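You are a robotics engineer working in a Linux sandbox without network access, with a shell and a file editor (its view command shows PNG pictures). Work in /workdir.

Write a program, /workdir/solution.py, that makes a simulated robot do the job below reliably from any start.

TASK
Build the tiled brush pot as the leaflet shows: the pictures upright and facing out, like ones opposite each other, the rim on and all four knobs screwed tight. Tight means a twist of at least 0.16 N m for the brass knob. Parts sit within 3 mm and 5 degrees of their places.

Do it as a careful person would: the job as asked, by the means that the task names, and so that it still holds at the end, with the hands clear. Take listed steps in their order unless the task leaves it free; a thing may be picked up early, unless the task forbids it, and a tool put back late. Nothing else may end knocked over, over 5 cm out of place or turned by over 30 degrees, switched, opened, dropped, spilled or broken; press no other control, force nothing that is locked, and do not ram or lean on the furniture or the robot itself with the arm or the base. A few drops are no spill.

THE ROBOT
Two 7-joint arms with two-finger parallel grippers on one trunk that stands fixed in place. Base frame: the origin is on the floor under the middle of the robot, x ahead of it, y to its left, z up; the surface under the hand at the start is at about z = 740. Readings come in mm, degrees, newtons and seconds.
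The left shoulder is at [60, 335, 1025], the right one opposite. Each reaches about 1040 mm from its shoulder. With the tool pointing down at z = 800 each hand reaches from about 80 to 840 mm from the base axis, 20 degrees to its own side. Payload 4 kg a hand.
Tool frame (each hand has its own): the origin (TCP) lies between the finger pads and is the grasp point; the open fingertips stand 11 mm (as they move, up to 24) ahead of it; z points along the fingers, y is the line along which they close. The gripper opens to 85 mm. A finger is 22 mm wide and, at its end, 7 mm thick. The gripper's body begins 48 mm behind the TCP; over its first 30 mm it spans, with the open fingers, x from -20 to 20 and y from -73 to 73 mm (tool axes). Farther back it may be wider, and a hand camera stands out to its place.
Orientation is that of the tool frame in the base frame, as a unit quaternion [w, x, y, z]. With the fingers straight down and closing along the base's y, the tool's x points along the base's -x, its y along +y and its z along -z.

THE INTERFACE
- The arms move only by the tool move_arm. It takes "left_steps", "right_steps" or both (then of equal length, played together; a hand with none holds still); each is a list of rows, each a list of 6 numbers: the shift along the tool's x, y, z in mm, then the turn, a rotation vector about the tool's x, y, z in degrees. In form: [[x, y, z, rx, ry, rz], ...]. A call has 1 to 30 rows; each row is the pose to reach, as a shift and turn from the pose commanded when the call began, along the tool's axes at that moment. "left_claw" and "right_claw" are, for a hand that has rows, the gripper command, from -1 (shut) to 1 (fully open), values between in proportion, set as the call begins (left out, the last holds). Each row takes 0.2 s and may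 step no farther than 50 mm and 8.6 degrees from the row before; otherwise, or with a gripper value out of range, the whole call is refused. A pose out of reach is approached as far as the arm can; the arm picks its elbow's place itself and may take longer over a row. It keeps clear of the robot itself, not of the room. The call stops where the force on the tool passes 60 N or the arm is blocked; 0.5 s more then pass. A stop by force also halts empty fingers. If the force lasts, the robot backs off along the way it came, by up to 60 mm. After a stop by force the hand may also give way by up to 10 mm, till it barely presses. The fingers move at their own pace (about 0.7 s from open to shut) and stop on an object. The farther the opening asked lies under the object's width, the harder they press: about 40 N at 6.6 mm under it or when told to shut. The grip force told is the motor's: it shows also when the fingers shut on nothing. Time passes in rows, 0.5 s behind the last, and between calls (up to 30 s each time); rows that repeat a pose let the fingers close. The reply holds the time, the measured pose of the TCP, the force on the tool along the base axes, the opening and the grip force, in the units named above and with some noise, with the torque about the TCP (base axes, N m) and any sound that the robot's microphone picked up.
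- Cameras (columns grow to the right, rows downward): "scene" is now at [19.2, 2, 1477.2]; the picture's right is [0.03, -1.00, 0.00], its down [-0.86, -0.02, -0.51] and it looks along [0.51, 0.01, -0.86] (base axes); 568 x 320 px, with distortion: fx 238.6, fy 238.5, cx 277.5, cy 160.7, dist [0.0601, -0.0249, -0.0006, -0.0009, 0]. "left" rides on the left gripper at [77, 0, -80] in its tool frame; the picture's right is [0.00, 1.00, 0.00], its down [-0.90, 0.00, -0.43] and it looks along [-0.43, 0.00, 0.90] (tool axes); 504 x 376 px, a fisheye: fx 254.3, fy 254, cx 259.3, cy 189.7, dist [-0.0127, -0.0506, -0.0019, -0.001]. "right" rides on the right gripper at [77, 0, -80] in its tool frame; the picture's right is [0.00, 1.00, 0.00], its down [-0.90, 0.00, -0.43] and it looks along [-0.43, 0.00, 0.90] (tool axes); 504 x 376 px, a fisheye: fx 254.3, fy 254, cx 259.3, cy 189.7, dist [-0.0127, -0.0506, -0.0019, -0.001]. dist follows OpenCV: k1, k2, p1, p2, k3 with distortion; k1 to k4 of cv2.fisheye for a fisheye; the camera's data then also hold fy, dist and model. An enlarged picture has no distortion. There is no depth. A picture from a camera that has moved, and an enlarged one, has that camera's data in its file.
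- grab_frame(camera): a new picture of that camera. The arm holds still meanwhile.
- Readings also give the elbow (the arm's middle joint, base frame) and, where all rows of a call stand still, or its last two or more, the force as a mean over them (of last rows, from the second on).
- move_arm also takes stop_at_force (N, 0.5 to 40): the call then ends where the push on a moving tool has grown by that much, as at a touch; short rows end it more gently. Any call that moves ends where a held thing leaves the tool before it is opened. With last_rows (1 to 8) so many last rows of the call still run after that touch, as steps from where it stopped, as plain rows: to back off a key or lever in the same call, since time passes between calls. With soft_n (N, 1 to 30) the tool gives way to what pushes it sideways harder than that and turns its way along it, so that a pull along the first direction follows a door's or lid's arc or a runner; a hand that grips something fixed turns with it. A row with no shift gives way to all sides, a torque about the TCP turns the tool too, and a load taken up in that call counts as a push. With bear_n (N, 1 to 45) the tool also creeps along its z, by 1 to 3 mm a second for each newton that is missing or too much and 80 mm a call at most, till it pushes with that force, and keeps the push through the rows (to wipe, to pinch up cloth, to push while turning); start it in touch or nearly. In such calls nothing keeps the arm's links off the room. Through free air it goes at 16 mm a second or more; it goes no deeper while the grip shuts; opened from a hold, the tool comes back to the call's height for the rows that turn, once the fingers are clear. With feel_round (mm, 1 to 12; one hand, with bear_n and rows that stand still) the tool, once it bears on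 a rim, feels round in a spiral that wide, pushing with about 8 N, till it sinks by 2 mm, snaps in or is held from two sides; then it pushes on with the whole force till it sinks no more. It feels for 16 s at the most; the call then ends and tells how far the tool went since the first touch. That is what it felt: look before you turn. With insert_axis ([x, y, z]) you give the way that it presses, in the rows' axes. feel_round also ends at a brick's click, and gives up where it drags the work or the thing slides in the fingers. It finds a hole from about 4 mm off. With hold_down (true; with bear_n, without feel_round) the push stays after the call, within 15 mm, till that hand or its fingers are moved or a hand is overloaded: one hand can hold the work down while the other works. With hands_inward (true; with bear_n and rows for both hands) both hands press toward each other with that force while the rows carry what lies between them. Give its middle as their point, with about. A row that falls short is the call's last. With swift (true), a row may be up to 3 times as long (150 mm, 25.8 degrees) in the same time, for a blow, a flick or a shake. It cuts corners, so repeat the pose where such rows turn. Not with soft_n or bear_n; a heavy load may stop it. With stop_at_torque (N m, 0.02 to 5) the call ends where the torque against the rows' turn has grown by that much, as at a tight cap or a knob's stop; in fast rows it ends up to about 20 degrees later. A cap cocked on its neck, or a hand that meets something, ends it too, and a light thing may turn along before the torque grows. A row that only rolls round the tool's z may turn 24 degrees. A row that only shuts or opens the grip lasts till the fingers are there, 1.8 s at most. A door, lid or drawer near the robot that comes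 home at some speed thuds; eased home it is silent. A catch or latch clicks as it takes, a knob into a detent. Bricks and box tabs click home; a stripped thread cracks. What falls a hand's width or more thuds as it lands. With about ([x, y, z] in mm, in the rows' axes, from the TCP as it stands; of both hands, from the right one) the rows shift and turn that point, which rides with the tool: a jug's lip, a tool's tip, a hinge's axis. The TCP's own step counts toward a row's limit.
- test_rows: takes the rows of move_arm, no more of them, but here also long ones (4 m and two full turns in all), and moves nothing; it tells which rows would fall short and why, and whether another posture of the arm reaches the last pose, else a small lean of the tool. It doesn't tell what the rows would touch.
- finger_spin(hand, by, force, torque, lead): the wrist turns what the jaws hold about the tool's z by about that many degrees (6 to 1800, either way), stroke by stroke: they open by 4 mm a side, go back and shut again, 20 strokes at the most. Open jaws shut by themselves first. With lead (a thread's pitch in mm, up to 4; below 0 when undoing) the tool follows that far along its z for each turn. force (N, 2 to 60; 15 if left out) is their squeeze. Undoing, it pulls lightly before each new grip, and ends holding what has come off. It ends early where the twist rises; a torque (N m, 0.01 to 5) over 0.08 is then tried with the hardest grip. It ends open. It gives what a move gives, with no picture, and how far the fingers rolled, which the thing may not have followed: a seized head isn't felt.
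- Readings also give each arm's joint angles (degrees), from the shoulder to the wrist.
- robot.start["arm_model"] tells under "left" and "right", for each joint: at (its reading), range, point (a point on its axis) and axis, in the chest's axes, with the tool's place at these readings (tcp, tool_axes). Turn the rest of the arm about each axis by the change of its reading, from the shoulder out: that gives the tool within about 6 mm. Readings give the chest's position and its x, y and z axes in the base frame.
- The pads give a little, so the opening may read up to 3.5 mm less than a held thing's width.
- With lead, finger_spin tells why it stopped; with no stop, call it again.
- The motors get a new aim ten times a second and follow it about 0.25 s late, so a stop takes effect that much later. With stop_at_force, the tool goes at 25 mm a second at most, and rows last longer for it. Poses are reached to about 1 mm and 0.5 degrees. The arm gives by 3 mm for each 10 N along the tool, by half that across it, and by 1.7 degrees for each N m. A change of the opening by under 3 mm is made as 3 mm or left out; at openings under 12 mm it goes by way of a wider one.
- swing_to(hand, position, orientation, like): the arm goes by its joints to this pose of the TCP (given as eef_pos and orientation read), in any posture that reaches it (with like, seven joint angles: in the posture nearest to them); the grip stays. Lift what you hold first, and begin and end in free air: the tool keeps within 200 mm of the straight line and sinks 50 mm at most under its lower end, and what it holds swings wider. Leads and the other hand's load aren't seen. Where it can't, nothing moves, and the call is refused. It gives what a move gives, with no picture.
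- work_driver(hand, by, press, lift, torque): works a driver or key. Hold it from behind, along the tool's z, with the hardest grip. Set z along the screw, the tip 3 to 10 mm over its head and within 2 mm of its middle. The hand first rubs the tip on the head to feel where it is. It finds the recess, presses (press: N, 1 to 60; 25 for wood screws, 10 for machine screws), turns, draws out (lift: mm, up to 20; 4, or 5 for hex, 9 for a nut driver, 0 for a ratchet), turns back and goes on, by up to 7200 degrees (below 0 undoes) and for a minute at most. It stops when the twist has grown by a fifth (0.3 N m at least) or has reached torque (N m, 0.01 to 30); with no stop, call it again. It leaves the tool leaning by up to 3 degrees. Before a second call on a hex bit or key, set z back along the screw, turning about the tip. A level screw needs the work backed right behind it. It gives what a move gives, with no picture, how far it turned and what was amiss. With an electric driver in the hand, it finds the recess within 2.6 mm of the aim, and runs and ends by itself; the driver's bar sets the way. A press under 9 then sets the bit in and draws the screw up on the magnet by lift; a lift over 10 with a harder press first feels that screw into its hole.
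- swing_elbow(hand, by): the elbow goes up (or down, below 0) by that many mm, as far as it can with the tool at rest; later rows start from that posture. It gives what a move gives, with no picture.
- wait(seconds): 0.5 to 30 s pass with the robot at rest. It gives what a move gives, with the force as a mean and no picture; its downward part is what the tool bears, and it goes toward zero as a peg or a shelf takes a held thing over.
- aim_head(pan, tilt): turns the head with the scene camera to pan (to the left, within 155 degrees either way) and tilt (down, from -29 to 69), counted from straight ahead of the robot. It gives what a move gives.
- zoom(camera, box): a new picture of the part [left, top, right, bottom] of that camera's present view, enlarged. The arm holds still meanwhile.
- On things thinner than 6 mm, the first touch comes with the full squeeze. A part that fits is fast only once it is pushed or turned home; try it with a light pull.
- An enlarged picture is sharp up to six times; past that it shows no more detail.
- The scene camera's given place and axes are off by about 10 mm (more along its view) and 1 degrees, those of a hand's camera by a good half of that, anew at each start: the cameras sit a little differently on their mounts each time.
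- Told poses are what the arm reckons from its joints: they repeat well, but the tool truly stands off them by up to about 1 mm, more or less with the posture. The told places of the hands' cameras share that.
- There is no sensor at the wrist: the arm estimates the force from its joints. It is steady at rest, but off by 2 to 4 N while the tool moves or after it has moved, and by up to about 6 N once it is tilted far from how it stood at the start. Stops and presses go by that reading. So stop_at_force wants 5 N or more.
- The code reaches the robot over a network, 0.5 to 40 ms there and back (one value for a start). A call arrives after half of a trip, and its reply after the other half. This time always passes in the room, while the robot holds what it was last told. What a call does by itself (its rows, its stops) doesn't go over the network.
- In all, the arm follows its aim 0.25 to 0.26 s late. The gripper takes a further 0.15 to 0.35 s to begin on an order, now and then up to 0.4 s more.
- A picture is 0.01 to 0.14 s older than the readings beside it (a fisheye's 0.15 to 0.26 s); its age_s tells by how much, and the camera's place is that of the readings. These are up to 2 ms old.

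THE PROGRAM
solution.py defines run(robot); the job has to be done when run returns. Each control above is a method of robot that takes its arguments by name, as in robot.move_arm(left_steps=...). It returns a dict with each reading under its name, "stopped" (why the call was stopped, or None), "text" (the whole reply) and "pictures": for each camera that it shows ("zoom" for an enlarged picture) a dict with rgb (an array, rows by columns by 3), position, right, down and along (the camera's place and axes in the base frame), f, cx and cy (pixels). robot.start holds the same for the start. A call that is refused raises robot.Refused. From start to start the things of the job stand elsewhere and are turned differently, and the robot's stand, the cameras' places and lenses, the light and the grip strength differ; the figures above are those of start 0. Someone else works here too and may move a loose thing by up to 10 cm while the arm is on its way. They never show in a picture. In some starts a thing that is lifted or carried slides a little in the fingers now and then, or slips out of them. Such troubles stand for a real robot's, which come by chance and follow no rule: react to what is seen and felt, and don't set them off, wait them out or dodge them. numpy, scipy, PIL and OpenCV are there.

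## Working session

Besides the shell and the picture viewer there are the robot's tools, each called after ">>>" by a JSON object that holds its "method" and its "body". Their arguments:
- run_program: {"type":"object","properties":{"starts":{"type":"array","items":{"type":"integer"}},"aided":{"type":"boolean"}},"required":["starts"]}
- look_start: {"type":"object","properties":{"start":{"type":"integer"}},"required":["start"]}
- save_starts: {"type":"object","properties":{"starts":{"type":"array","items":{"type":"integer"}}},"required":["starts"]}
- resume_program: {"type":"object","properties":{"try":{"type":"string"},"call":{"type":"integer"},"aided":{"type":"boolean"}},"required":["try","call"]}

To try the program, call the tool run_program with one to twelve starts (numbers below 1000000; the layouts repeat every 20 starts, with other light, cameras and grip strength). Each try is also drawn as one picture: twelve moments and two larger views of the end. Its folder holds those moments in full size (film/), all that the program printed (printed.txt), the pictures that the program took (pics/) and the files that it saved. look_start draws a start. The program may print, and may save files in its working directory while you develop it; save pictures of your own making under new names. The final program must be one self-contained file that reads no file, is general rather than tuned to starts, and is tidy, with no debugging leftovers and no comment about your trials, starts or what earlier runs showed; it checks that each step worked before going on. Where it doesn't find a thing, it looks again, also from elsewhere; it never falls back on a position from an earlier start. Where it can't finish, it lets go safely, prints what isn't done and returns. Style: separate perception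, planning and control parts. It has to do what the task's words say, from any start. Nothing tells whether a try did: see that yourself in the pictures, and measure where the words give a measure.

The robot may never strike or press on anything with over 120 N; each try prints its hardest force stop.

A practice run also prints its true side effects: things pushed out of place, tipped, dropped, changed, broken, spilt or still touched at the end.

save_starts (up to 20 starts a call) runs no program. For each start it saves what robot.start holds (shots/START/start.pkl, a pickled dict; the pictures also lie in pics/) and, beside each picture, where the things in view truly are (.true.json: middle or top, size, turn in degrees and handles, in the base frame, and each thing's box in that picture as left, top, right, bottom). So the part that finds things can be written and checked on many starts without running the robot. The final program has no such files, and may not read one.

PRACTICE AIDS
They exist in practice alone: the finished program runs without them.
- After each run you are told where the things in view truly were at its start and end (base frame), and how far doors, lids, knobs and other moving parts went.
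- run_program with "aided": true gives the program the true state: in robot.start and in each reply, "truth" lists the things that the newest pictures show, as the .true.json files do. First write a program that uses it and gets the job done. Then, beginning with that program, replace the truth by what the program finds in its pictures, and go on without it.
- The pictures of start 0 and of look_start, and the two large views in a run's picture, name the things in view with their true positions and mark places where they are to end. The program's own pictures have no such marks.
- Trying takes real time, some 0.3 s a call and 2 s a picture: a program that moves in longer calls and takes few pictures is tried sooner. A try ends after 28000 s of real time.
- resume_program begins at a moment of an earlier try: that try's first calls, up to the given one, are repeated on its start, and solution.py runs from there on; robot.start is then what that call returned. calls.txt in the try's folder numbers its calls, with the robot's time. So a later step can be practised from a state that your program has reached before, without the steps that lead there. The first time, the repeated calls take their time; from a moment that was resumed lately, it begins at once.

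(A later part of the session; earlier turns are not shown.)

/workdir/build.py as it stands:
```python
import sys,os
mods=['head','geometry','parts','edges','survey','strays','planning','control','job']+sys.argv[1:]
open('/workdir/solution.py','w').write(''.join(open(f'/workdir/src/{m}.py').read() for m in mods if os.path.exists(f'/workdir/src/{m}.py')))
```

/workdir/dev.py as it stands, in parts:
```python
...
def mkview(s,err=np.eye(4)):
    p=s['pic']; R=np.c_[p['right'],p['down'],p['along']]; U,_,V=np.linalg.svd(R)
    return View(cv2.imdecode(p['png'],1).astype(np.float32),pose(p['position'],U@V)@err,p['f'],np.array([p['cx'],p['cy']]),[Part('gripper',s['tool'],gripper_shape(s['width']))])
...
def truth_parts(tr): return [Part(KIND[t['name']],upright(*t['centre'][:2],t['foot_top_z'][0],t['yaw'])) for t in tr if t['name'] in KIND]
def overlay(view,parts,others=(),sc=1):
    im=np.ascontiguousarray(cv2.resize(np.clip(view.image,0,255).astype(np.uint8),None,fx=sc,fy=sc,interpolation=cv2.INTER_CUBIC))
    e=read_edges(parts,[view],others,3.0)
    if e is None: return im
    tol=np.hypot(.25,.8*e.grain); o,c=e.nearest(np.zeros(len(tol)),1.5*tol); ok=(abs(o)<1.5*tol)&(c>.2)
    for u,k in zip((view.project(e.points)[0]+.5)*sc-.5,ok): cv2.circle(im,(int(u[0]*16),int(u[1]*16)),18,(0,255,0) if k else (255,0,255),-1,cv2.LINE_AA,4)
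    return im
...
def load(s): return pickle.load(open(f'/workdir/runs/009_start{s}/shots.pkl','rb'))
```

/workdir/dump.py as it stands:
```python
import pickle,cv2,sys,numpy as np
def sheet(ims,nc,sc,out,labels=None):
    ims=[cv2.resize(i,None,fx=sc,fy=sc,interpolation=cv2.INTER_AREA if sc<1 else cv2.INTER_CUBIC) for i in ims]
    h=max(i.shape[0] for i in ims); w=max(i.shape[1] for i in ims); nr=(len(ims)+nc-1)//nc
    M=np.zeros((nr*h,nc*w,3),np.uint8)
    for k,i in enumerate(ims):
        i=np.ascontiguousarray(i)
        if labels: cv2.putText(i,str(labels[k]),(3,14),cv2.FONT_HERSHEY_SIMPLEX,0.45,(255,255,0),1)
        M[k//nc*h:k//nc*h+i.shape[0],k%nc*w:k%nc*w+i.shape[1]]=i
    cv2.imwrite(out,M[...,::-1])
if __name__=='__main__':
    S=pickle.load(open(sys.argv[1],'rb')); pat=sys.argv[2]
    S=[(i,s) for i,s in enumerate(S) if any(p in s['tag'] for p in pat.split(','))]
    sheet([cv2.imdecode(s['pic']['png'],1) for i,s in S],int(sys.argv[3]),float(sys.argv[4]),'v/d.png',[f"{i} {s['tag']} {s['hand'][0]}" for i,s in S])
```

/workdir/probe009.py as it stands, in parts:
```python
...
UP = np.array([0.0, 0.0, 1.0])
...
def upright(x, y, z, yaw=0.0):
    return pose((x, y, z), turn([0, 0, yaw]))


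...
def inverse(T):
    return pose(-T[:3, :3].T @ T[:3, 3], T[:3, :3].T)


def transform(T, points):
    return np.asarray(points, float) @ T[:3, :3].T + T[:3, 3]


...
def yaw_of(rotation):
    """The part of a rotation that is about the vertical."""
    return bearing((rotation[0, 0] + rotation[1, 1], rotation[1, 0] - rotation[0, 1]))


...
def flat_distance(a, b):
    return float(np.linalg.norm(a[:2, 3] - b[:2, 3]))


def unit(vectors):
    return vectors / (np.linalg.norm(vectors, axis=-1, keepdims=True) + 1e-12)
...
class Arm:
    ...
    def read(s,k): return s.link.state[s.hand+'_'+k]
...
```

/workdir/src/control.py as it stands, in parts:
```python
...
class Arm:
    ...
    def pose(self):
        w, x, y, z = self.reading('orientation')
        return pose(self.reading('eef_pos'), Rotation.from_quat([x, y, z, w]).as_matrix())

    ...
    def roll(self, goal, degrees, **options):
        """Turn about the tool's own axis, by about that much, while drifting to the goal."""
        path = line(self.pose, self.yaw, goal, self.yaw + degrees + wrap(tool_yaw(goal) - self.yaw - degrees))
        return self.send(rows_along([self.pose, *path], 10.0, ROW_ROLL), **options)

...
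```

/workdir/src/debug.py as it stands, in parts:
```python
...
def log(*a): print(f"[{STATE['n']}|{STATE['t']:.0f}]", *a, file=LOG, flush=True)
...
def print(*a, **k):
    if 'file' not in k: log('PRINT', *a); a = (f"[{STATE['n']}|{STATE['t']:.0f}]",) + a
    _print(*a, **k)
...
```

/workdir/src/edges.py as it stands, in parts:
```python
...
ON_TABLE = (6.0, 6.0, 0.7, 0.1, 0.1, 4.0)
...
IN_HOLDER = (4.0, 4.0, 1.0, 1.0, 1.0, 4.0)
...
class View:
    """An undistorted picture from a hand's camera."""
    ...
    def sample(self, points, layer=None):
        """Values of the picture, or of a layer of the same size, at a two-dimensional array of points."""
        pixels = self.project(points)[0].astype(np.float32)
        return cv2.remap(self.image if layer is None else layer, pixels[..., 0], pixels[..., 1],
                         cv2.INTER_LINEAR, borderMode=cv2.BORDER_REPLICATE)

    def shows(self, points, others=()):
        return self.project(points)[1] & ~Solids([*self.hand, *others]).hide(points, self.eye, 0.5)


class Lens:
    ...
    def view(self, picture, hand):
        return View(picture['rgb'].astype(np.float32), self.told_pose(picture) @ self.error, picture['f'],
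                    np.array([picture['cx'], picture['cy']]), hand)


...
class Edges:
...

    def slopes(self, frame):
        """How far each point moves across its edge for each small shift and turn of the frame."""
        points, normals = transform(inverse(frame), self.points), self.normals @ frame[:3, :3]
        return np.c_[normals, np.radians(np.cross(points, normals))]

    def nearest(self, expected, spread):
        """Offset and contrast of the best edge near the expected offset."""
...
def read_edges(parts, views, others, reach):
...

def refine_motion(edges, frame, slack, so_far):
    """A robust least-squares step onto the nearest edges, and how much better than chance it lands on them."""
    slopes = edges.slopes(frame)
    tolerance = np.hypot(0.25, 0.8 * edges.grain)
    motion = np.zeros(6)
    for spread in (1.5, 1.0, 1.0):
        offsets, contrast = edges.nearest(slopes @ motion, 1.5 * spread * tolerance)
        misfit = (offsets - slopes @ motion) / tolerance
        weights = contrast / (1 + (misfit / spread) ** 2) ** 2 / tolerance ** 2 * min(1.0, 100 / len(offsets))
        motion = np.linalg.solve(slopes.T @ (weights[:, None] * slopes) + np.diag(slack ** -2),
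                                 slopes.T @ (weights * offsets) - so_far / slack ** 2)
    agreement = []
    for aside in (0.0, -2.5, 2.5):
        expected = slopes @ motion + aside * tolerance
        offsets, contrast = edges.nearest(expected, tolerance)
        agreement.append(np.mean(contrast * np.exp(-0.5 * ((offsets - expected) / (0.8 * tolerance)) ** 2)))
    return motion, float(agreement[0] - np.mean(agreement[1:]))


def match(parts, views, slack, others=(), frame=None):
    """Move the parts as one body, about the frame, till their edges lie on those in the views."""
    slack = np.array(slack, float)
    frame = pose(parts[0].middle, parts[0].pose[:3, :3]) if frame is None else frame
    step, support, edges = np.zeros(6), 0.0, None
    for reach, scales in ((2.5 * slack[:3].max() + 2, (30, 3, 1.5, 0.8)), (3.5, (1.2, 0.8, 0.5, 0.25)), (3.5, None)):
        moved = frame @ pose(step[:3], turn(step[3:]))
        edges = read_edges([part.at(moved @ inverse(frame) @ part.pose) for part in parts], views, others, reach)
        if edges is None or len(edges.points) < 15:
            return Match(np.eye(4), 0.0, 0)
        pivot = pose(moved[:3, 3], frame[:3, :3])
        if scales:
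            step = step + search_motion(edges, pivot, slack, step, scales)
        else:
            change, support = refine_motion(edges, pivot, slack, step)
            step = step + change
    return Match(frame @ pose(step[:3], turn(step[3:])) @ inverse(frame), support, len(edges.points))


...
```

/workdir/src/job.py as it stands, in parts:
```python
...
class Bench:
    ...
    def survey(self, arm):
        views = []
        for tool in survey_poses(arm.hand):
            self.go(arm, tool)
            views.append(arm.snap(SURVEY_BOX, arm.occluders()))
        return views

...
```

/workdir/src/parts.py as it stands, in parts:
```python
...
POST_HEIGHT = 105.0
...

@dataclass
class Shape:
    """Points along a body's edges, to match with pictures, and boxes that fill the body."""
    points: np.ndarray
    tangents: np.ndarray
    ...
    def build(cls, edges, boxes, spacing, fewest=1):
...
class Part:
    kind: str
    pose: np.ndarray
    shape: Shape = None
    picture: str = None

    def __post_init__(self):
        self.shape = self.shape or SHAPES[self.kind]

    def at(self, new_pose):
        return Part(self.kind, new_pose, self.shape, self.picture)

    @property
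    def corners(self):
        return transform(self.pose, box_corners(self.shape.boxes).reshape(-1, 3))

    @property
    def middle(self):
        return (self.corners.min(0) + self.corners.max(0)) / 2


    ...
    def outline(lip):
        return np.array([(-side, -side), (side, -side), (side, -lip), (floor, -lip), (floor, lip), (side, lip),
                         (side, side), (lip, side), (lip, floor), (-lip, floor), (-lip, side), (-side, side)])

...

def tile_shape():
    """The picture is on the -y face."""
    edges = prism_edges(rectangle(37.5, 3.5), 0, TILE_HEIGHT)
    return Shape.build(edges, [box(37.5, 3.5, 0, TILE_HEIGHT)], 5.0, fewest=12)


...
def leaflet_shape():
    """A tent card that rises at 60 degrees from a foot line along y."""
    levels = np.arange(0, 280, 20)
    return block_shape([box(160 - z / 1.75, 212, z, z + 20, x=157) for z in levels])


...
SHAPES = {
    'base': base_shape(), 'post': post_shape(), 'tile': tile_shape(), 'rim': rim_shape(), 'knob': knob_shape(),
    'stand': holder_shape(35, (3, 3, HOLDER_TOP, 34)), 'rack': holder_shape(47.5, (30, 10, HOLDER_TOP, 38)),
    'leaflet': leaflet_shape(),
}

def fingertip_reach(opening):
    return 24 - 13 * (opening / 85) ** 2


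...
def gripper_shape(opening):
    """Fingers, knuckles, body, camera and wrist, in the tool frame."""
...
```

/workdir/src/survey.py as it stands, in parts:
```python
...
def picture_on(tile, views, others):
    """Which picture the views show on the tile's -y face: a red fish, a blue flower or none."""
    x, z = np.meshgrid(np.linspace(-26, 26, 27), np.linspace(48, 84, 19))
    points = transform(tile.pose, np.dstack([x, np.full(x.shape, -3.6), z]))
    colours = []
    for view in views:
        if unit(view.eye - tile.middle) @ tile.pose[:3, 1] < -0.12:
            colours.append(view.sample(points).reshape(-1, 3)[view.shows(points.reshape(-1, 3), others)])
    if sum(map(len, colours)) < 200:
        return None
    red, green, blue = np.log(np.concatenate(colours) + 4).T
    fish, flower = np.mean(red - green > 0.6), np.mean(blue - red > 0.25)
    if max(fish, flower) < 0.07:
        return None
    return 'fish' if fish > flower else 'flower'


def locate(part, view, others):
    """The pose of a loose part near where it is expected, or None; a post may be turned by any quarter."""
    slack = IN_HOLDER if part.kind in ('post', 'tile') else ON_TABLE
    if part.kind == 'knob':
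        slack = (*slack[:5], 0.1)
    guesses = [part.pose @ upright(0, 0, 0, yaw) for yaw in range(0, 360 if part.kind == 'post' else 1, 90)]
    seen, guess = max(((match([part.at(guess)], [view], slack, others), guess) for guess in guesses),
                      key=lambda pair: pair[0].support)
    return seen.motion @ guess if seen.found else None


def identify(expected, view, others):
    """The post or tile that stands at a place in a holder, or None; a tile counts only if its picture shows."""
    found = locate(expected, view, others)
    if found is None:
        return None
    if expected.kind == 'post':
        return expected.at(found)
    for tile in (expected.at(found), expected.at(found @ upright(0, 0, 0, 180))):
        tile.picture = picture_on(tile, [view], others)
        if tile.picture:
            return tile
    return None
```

```bash
cd /workdir; cat >> dev.py <<'E'
def dbg(run):
    import glob
    return pickle.load(open(glob.glob(f'/workdir/runs/{run}/dbg.pkl')[0],'rb'))
def dview(D,i):
    s=D['views'][i]
    return View(cv2.imdecode(s['png'],1).astype(np.float32),s['camera'],s['focal'],s['centre'],[Part('gripper',s['tool'],gripper_shape(round(s['width'])))]+[Part(*l) for l in s['load']])
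def dfit(D,k):
    f=D['fits'][k]; return [Part(*p) for p in f['parts']],[dview(D,i) for i in f['views']],f['slack'],[Part(*p) for p in f['others']],f['frame']
E
cat > sv.py <<'E'
from dev import *
D=dbg(sys.argv[1]); ims=[]; lab=[]
for a in sys.argv[4:]:
    if a[0]=='f':
        k=int(a[1:]); P,V,_,O,_=dfit(D,k); M=D['fits'][k]['motion']
        ims.append(overlay(V[0],[p.at(M@p.pose) for p in P],O))
    else: ims.append(cv2.imdecode(D['views'][int(a)]['png'],1))
    lab.append(a)
sheet(ims,int(sys.argv[2]),float(sys.argv[3]),'v/d.png',lab)
E
python sv.py 011_start0 4 0.9 23 24 25 26 27 32 33 42 21 22 18 48
```

```text
(no output)
```

View /workdir/v/d.png

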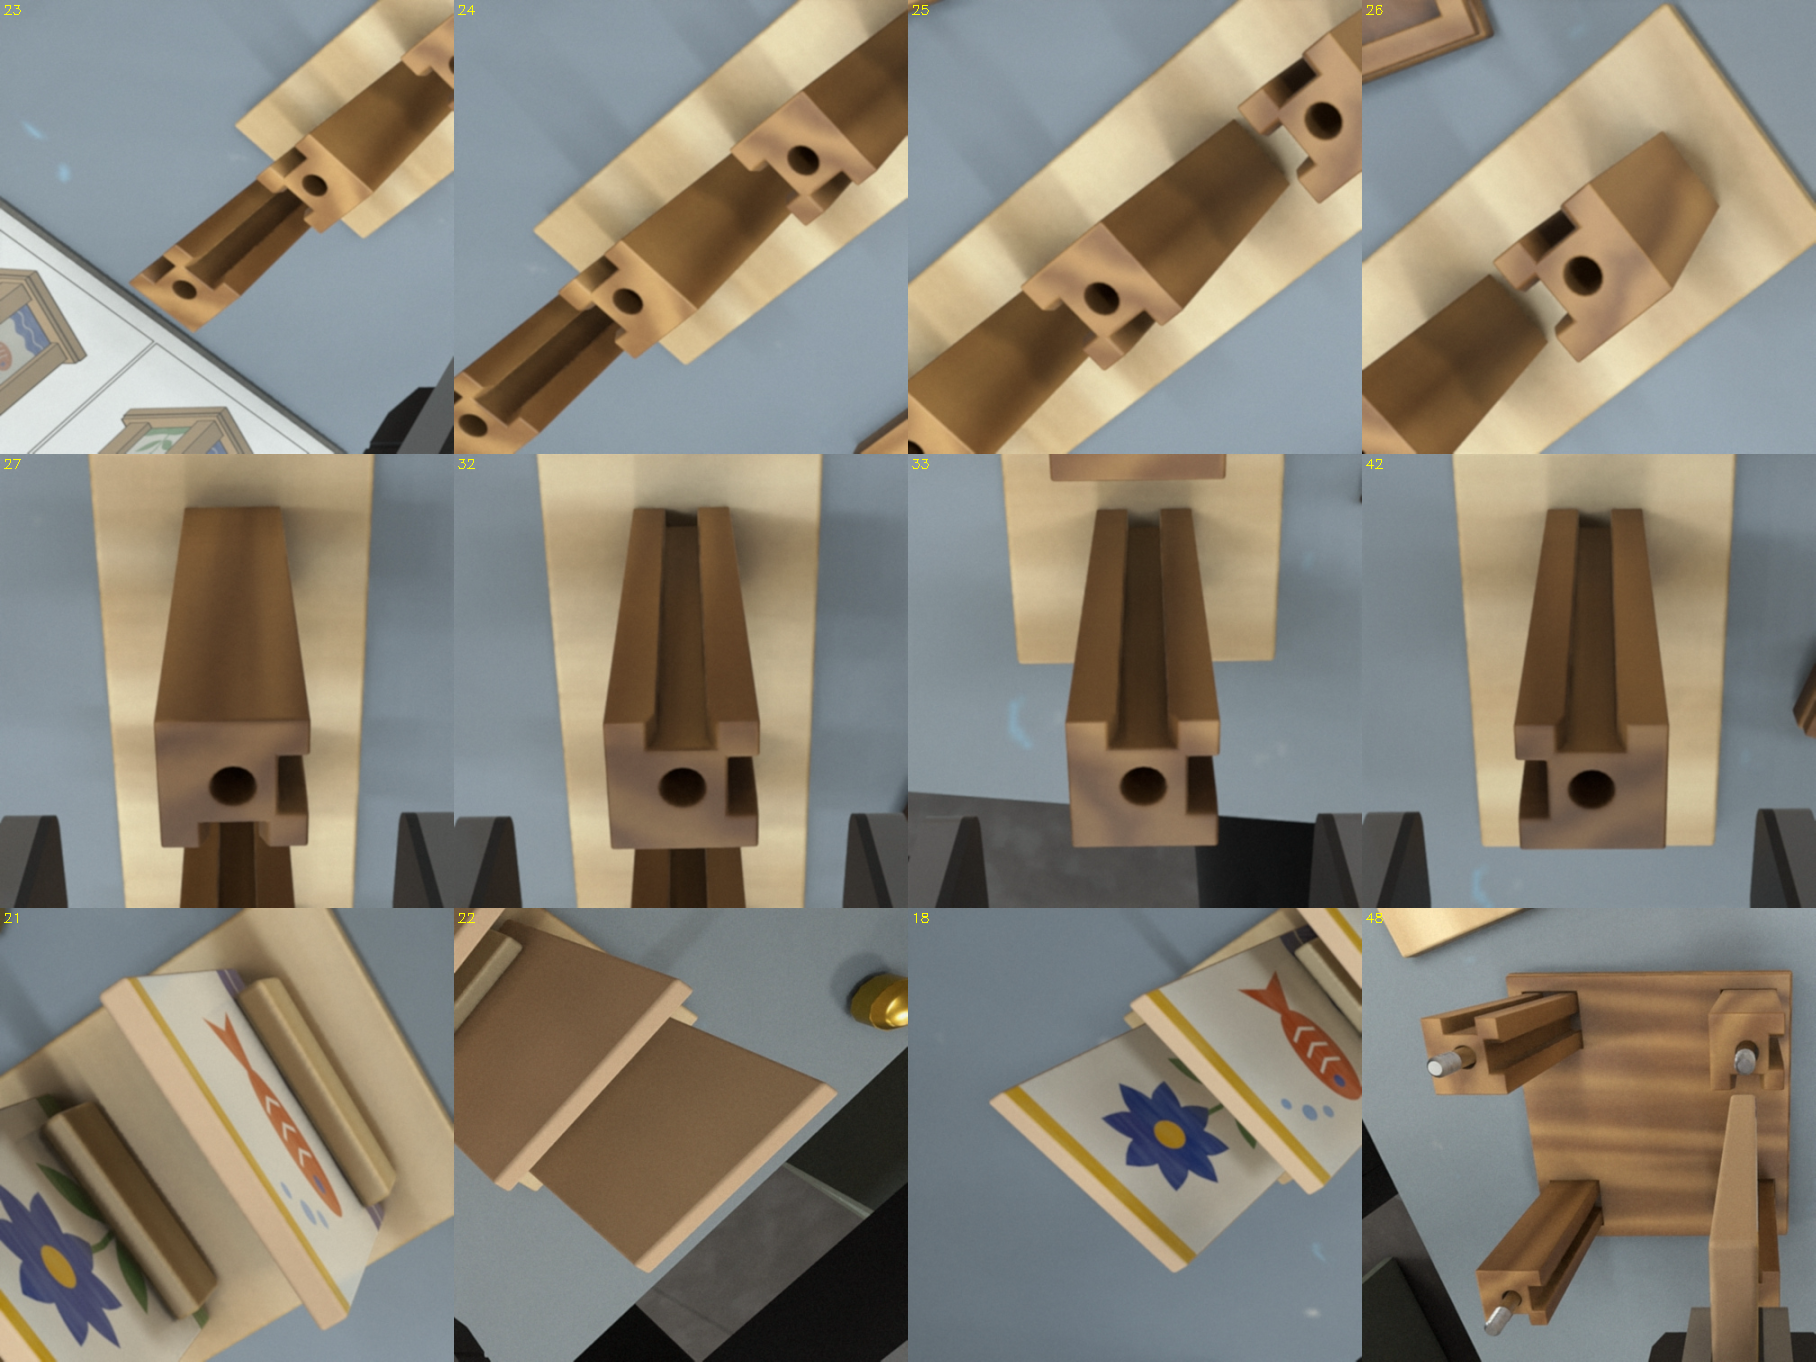

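```bash
cd /workdir; cat > t9.py <<'E'
from dev import *
D=dbg('011_start0')
for k in (13,14,15,16):
    P,V,_,O,_=dfit(D,k); t=P[0].at(D['fits'][k]['motion']@P[0].pose)
    for y in (0,180):
        tile=t.at(t.pose@upright(0,0,0,y)); view=V[0]
        f=unit(view.eye - tile.middle) @ tile.pose[:3, 1]
        if f>0: continue
        x, z = np.meshgrid(np.linspace(-26, 26, 27), np.linspace(48, 84, 19))
        points = transform(tile.pose, np.dstack([x, np.full(x.shape, -3.6), z]))
        sh=view.shows(points.reshape(-1, 3), O); c=np.log(view.sample(points).reshape(-1,3)+4)
        print(k,f,sh.sum(),np.percentile(c[:,0]-c[:,1],[50,80,90,95]),np.percentile(c[:,2]-c[:,0],[50,80,90,95]),np.percentile(c[:,0]-c[:,2],[50,80,90,95]))
E
python t9.py
```

```text
13 -0.6666951530613712 513 [0.01 0.04 0.05 0.14] [-0.    0.7   0.76  0.86] [0.   0.14 0.16 0.22]
14 -0.5527307087533058 513 [0.04 0.6  0.68 0.74] [-0.15 -0.12 -0.1  -0.09] [0.15 1.09 1.26 1.38]
15 -0.4048368905153027 513 [0.02 0.04 0.05 0.14] [-0.01  0.35  0.37  0.39] [0.01 0.16 0.17 0.34]
16 -0.21432563007428238 513 [0.03 0.32 0.42 0.46] [-0.14 -0.13 -0.13 -0.1 ] [0.14 0.61 0.85 0.91]
```

```bash
cd /workdir; python - <<'E'
p=open('src/survey.py').read()
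a=p.index("    red, green, blue = np.log"); b=p.index("def locate")
p=p[:a]+'''    colours = np.log(np.concatenate(colours) + 4)
    red, green, blue = (colours - np.median(colours - colours.mean(1, keepdims=True), axis=0)).T
    fish, flower = np.mean(red - green > 0.22), np.mean(blue - red > 0.22)
    if max(fish, flower) < 0.08:
        return None
    return 'fish' if fish > flower else 'flower'


def turned_to_grooves(post, views, others):
    """The post's pose, turned by quarters so that its grooves lie where the views show notches in its top."""
    sides = [post.pose @ upright(0, 0, 0, yaw) for yaw in range(0, 360, 90)]
    notched = np.array([support([Part('post', side, NOTCH)], views, others)
                        - support([Part('post', side, NO_NOTCH)], views, others) for side in sides])
    return sides[np.argmax(notched + np.roll(notched, -1))]


def locate(part, view, others):
    """The pose of a loose part near where it is expected, or None."""
    slack = {'rim': ON_TABLE, 'knob': (*ON_TABLE[:5], 0.1)}.get(part.kind, IN_HOLDER)
    seen = match([part], [view], slack, others)
    if part.kind == 'post':
        part = part.at(turned_to_grooves(part.at(seen.motion @ part.pose), [view], others))
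        seen = match([part], [view], slack, others)
    return seen.motion @ part.pose if seen.found else None


'''+p[p.index("def identify"):]
open('src/survey.py','w').write(p)
p=open('src/parts.py').read()
p=p.replace('''def tile_shape():''','''def top_line_shape(*outline):
    """A line on the top of a post."""
    edges = [((*a, POST_HEIGHT), (*b, POST_HEIGHT), UP, UP, True) for a, b in zip(outline, outline[1:])]
    return Shape.build(edges, np.zeros((0, 2, 3)), 0.7)


def tile_shape():''')
p=p.replace('''def fingertip_reach''','''NOTCH = top_line_shape((11, -5.4), (7, -5.4), (7, 5.4), (11, 5.4))
NO_NOTCH = top_line_shape((11.9, -4), (11.9, 4))


def fingertip_reach''').replace("}\n\n\nNOTCH","}\nNOTCH")
open('src/parts.py','w').write(p)
p=open('src/edges.py').read()
a=p.index("def refine_motion"); b=p.index("def match(")
p=p[:a]+'''def refine_motion(edges, frame, slack, so_far):
    """A robust least-squares step onto the nearest edges, and how well it lands on them."""
    slopes, tolerance = edges.slopes(frame), edges.tolerance
    motion = np.zeros(6)
    for spread in (1.5, 1.0, 1.0):
        offsets, contrast = edges.nearest(slopes @ motion, 1.5 * spread * tolerance)
        misfit = (offsets - slopes @ motion) / tolerance
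        weights = contrast / (1 + (misfit / spread) ** 2) ** 2 / tolerance ** 2 * min(1.0, 100 / len(offsets))
        motion = np.linalg.solve(slopes.T @ (weights[:, None] * slopes) + np.diag(slack ** -2),
                                 slopes.T @ (weights * offsets) - so_far / slack ** 2)
    return motion, edges.support(slopes @ motion)


def support(parts, views, others):
    """How clearly the views show the parts' edges just where they are."""
    edges = read_edges(parts, views, others, 3.5)
    return edges.support(np.zeros(len(edges.points))) if edges else 0.0


'''+p[b:]
p=p.replace('''    def slopes(self, frame):''','''    @property
    def tolerance(self):
        return np.hypot(0.25, 0.8 * self.grain)

    def slopes(self, frame):''')
p=p.replace('''

@dataclass
class Match:''','''
    def support(self, expected):
        """How much more contrast lies at the expected offsets than a little beside them."""
        agreement = []
        for aside in (0.0, -2.5, 2.5):
            aim = expected + aside * self.tolerance
            offsets, contrast = self.nearest(aim, self.tolerance)
            agreement.append(np.mean(contrast * np.exp(-0.5 * ((offsets - aim) / (0.8 * self.tolerance)) ** 2)))
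        return float(agreement[0] - np.mean(agreement[1:]))


@dataclass
class Match:''')
p=p.replace("step, support, edges = np.zeros(6), 0.0, None","step, clearness, edges = np.zeros(6), 0.0, None").replace("change, support = refine","change, clearness = refine").replace("@ inverse(frame), support, len(","@ inverse(frame), clearness, len(")
open('src/edges.py','w').write(p)
E
cat > t9.py <<'E'
from dev import *
D=dbg('011_start0')
for k in (13,14,15,16,17):
    P,V,_,O,_=dfit(D,k); t=identify(P[0],V[0],O); print(k,t and t.picture)
def test(post,V,O):
    tr=min((t for t in truth_parts(T) if t.kind=='post'),key=lambda t:flat_distance(t.pose,post.pose)); q=round((yaw_of(tr.pose)-yaw_of(post.pose))/90)
    post=post.at(post.pose@upright(0,0,0,90*q+90*np.random.randint(4))); post=post.at(match([post],V,IN_HOLDER,O).motion@post.pose)
    q=round((yaw_of(tr.pose)-yaw_of(post.pose))/90)
    sides = [post.pose @ upright(0, 0, 0, yaw+90*q) for yaw in range(0, 360, 90)]
    print(np.array([support([Part('post', side, NOTCH)], V, O) for side in sides]),np.array([support([Part('post', side, NO_NOTCH)], V, O) for side in sides]))
for k in (18,22,26,30,38,50,54,66,74):
    P,V,_,O,_=dfit(D,k); T=D['views'][D['fits'][k]['views'][0]]['truth']; test(P[0],V,O)
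ERR=pickle.load(open('v/err.pkl','rb'))
for st in (1,2,3,4,8,12):
    for s in load(st):
        if s['tag'] in('grooved post near','grooved post far'):
            T=s['truth']; p=min((p for p in truth_parts(T) if p.kind=='post'),key=lambda p:flat_distance(p.pose,s['tool'])); print(st,s['tag'][-4:],end=' '); test(p,[mkview(s,ERR[st,'left'])],[])
E
python t9.py
```

```text
13 flower
14 fish
15 flower
16 fish
17 None
[ 0.69  0.74  0.01 -0.01] [-0.04  0.84  0.76  0.8 ]
[0.74 0.71 0.01 0.  ] [ 0.79 -0.03  0.58  0.78]
[ 0.7   0.72 -0.01 -0.01] [-0.04 -0.05  0.79  0.62]
[ 0.42  0.48  0.03 -0.01] [0.38 0.23 0.73 0.7 ]
[ 0.44  0.64 -0.02  0.02] [0.04 0.09 0.49 0.83]
[0.69 0.47 0.01 0.01] [0.09 0.02 0.81 0.88]
[0.7  0.64 0.03 0.  ] [-0.01  0.    0.79  0.74]
[ 0.72  0.57  0.01 -0.01] [0.04 0.03 0.82 0.87]
[ 0.54  0.73 -0.   -0.  ] [ 0.02 -0.08  0.67  0.77]
1  far [ 0.71  0.7  -0.04 -0.06] [-0.03 -0.03  0.75  0.73]
1 near [0.4  0.75 0.03 0.03] [-0.02 -0.01  0.72  0.72]
1  far [ 0.69  0.52  0.1  -0.  ] [ 0.06 -0.01  0.79  0.73]
1 near [ 0.71  0.46  0.05 -0.01] [-0.    0.    0.76  0.56]
2  far [0.67 0.74 0.01 0.  ] [0.04 0.   0.78 0.7 ]
2 near [ 0.51  0.77  0.   -0.01] [-0.05 -0.01  0.79  0.7 ]
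2  far [0.69 0.55 0.01 0.  ] [ 0.04 -0.01  0.77  0.73]
2 near [0.74 0.51 0.01 0.  ] [0.04 0.   0.77 0.59]
3  far [ 0.74  0.7   0.   -0.02] [ 0.03 -0.    0.78  0.76]
3 near [ 0.51  0.77 -0.    0.01] [ 0.   -0.02  0.79  0.72]
3  far [ 0.75  0.54 -0.04 -0.01] [0.04 0.02 0.78 0.75]
3 near [ 0.76  0.46  0.01 -0.02] [-0.01  0.02  0.73  0.64]
4  far [ 0.72  0.74  0.05 -0.01] [-0.    0.06  0.79  0.74]
4 near [ 0.5   0.78  0.   -0.01] [0.01 0.01 0.78 0.71]
4  far [0.7  0.5  0.02 0.04] [ 0.06 -0.01  0.77  0.83]
4 near [ 0.74  0.52 -0.   -0.01] [0.02 0.01 0.72 0.71]
8  far [ 0.7   0.71  0.03 -0.01] [-0.02  0.02  0.81  0.7 ]
8 near [ 0.46  0.77 -0.01 -0.01] [ 0.01 -0.01  0.81  0.8 ]
8  far [0.72 0.55 0.01 0.  ] [ 0.07 -0.02  0.75  0.83]
8 near [ 0.77  0.52 -0.02 -0.01] [0.06 0.03 0.81 0.69]
12  far [ 0.72  0.63 -0.01 -0.01] [ 0.03 -0.01  0.79  0.67]
12 near [ 0.56  0.73  0.01 -0.  ] [0.02 0.02 0.82 0.71]
12  far [ 0.64  0.57 -0.01  0.01] [ 0.01 -0.01  0.74  0.76]
12 near [ 0.74  0.49  0.   -0.01] [ 0.03 -0.01  0.76  0.67]
```

```bash
cd /workdir; python - <<'E'
p=open('src/survey.py').read()
p=p.replace('''    notched = np.array([support([Part('post', side, NOTCH)], views, others)
                        - support([Part('post', side, NO_NOTCH)], views, others) for side in sides])''','''    notched = np.array([support([Part('post', side, SHAPES['notch'])], views, others) for side in sides])''')
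open('src/survey.py','w').write(p)
p=open('src/parts.py').read()
a=p.index("def top_line_shape"); b=p.index("def tile_shape")
p=p[:a]+'''def notch_shape():
    """The outline of the +x groove in the top of a post."""
    outline = [(11, -5.4), (7, -5.4), (7, 5.4), (11, 5.4)]
    edges = [((*a, POST_HEIGHT), (*b, POST_HEIGHT), UP, UP, True) for a, b in zip(outline, outline[1:])]
    return Shape.build(edges, np.zeros((0, 2, 3)), 0.7)


'''+p[b:]
p=p.replace('''NOTCH = top_line_shape((11, -5.4), (7, -5.4), (7, 5.4), (11, 5.4))
NO_NOTCH = top_line_shape((11.9, -4), (11.9, 4))
''','').replace("'leaflet': leaflet_shape(),","'leaflet': leaflet_shape(), 'notch': notch_shape(),")
open('src/parts.py','w').write(p)
E
sed -i 's/for _ in range(8):\n        try/X/' src/job.py; python build.py debug; python -c "import solution"
```

```text
(no output)
```

>>> {"method": "run_program", "body": {"starts": [0,1], "aided": true}}

```text
start 0: the program ran to its end; ended at 1790 s after 1080 calls; force stops 0; side effects: pot knob1 is still touched; picture: runs/012_start0/film.png
truly, at the start (base frame, mm): pot base middle [454.0, 30.0, 809.0], turned 167.0 degrees; grooved post middle [389.0, 162.0, 804.0], turned -84.0 degrees; tall fish tile middle [431.0, -215.0, 802.0], turned -90.0 degrees; grooved post middle [451.0, 168.0, 804.0], turned 6.0 degrees; tall flower tile middle [493.0, -215.0, 802.0], turned -90.0 degrees; grooved post middle [512.0, 175.0, 804.0], turned -84.0 degrees; tall fish tile middle [555.0, -215.0, 802.0], turned -90.0 degrees; grooved post middle [574.0, 181.0, 804.0], turned -174.0 degrees; tall flower tile middle [617.0, -215.0, 802.0], turned -90.0 degrees; square rim middle [511.0, 336.0, 746.0], turned -172.0 degrees; brass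 knob middle [580.0, 49.0, 749.0], turned -54.0 degrees; brass knob middle [334.0, -307.0, 749.0], turned -30.0 degrees; brass knob middle [493.0, -431.0, 749.0], turned -72.0 degrees; brass knob middle [482.0, -301.0, 749.0], turned 106.0 degrees; tile rack middle [524.0, -215.0, 759.0], turned -90.0 degrees; peg stand middle [482.0, 172.0, 757.0], turned -84.0 degrees
truly, at the end (base frame, mm): pot base middle [338.0, 534.0, 967.0], turned 18.0 degrees; grooved post middle [396.0, 508.0, 964.0], turned 117.0 degrees; tall fish tile middle [357.0, 497.0, 981.0], turned 19.0 degrees; grooved post middle [358.0, 582.0, 929.0], turned -161.0 degrees; tall flower tile middle [378.0, 547.0, 948.0], turned 118.0 degrees; grooved post middle [316.0, 482.0, 996.0], turned 17.0 degrees; tall fish tile middle [318.0, 570.0, 946.0], turned -162.0 degrees; grooved post middle [278.0, 555.0, 961.0], turned -61.0 degrees; tall flower tile middle [298.0, 520.0, 980.0], turned -63.0 degrees; square rim middle [347.0, 561.0, 1012.0], turned 118.0 degrees; brass knob middle [291.0, 592.0, 1024.0], turned -24.0 degrees; brass knob middle [331.0, 521.0, 1064.0], turned -39.0 degrees; brass knob middle [371.0, 618.0, 992.0], turned 168.0 degrees; brass knob middle [482.0, -301.0, 749.0], turned 106.0 degrees; unfired yellow dish middle [384.0, 590.0, 750.0], turned -83.0 degrees; unfired yellow dish middle [471.0, 590.0, 750.0], turned -95.0 degrees
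[298|414] Looking again: the tile does not go into its seat.
[408|589] Looking again: the pot is not where it was.
[573|781] Looking again: the knob does not go into its seat.
[751|1127] Looking again: the knob does not come tight.
[854|1426] Looking again: the knob does not come tight.
solution.py:816: RuntimeWarning: invalid value encountered in arccos
  bend = np.degrees(np.arccos(np.r_[np.cos(slope) * offset[:2] / level, np.sin(slope)] @ tool[:3, 2]))
[911|1573] Looking again: the pot is not where it was.
[931|1613] Looking again: the pot is not where it was.
[1079|1784] Looking again: the knob does not go into its seat.
end t 1789.9 calls 1080 pictures 167 cpu 75

start 1: the program ran to its end; ended at 612 s after 386 calls; force stops 0; side effects: none; picture: runs/012_start1/film.png
truly, at the start (base frame, mm): pot base middle [530.0, -121.0, 809.0], turned 20.0 degrees; grooved post middle [329.0, 22.0, 804.0], turned -75.0 degrees; tall fish tile middle [377.0, -300.0, 802.0], turned -102.0 degrees; grooved post middle [389.0, 37.0, 804.0], turned 15.0 degrees; tall flower tile middle [438.0, -313.0, 802.0], turned -102.0 degrees; grooved post middle [449.0, 53.0, 804.0], turned -75.0 degrees; tall fish tile middle [499.0, -326.0, 802.0], turned -102.0 degrees; grooved post middle [509.0, 68.0, 804.0], turned -165.0 degrees; tall flower tile middle [559.0, -339.0, 802.0], turned -102.0 degrees; square rim middle [535.0, 301.0, 746.0], turned -101.0 degrees; brass knob middle [425.0, -436.0, 749.0], turned 41.0 degrees; brass knob middle [530.0, -540.0, 749.0], turned -64.0 degrees; brass knob middle [341.0, -166.0, 749.0], turned -36.0 degrees; brass knob middle [698.0, -419.0, 749.0], turned 7.0 degrees; tile rack middle [468.0, -319.0,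 759.0], turned -102.0 degrees; peg stand middle [419.0, 45.0, 757.0], turned -75.0 degrees
truly, at the end (base frame, mm): pot base middle [530.0, -121.0, 809.0], turned 20.0 degrees; grooved post middle [558.0, -63.0, 804.0], turned -160.0 degrees; tall fish tile middle [572.0, -105.0, 807.0], turned 110.0 degrees; grooved post middle [502.0, -178.0, 804.0], turned 18.0 degrees; tall flower tile middle [515.0, -78.0, 807.0], turned -160.0 degrees; grooved post middle [472.0, -93.0, 804.0], turned -71.0 degrees; tall fish tile middle [487.0, -135.0, 807.0], turned -71.0 degrees; grooved post middle [587.0, -148.0, 804.0], turned 110.0 degrees; tall flower tile middle [545.0, -164.0, 807.0], turned 20.0 degrees; square rim middle [399.0, -41.0, 754.0], turned 156.0 degrees; brass knob middle [425.0, -436.0, 749.0], turned 41.0 degrees; brass knob middle [530.0, -540.0, 749.0], turned -64.0 degrees; brass knob middle [341.0, -166.0, 749.0], turned -36.0 degrees; brass knob middle [698.0, -419.0, 749.0], turned 7.0 degrees; unfired yellow dish middle [334.0, 490.0, 750.0], turned -83.0 degrees; unfired teal cup middle [419.0, 580.0, 762.0], turned -95.0 degrees
[258|385] Looking again: the pot is not where it was.
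[265|395] Looking again: the rim slipped out of the fingers.
[285|428] Looking again: the rim is not where it was.
[305|464] Looking again: the rim is not where it was.
[325|500] Looking again: the rim is not where it was.
[345|535] Looking again: the rim is not where it was.
[365|573] Looking again: the rim is not where it was.
[385|609] Looking again: the rim is not where it was.
end t 612.4 calls 386 pictures 117 cpu 58
```

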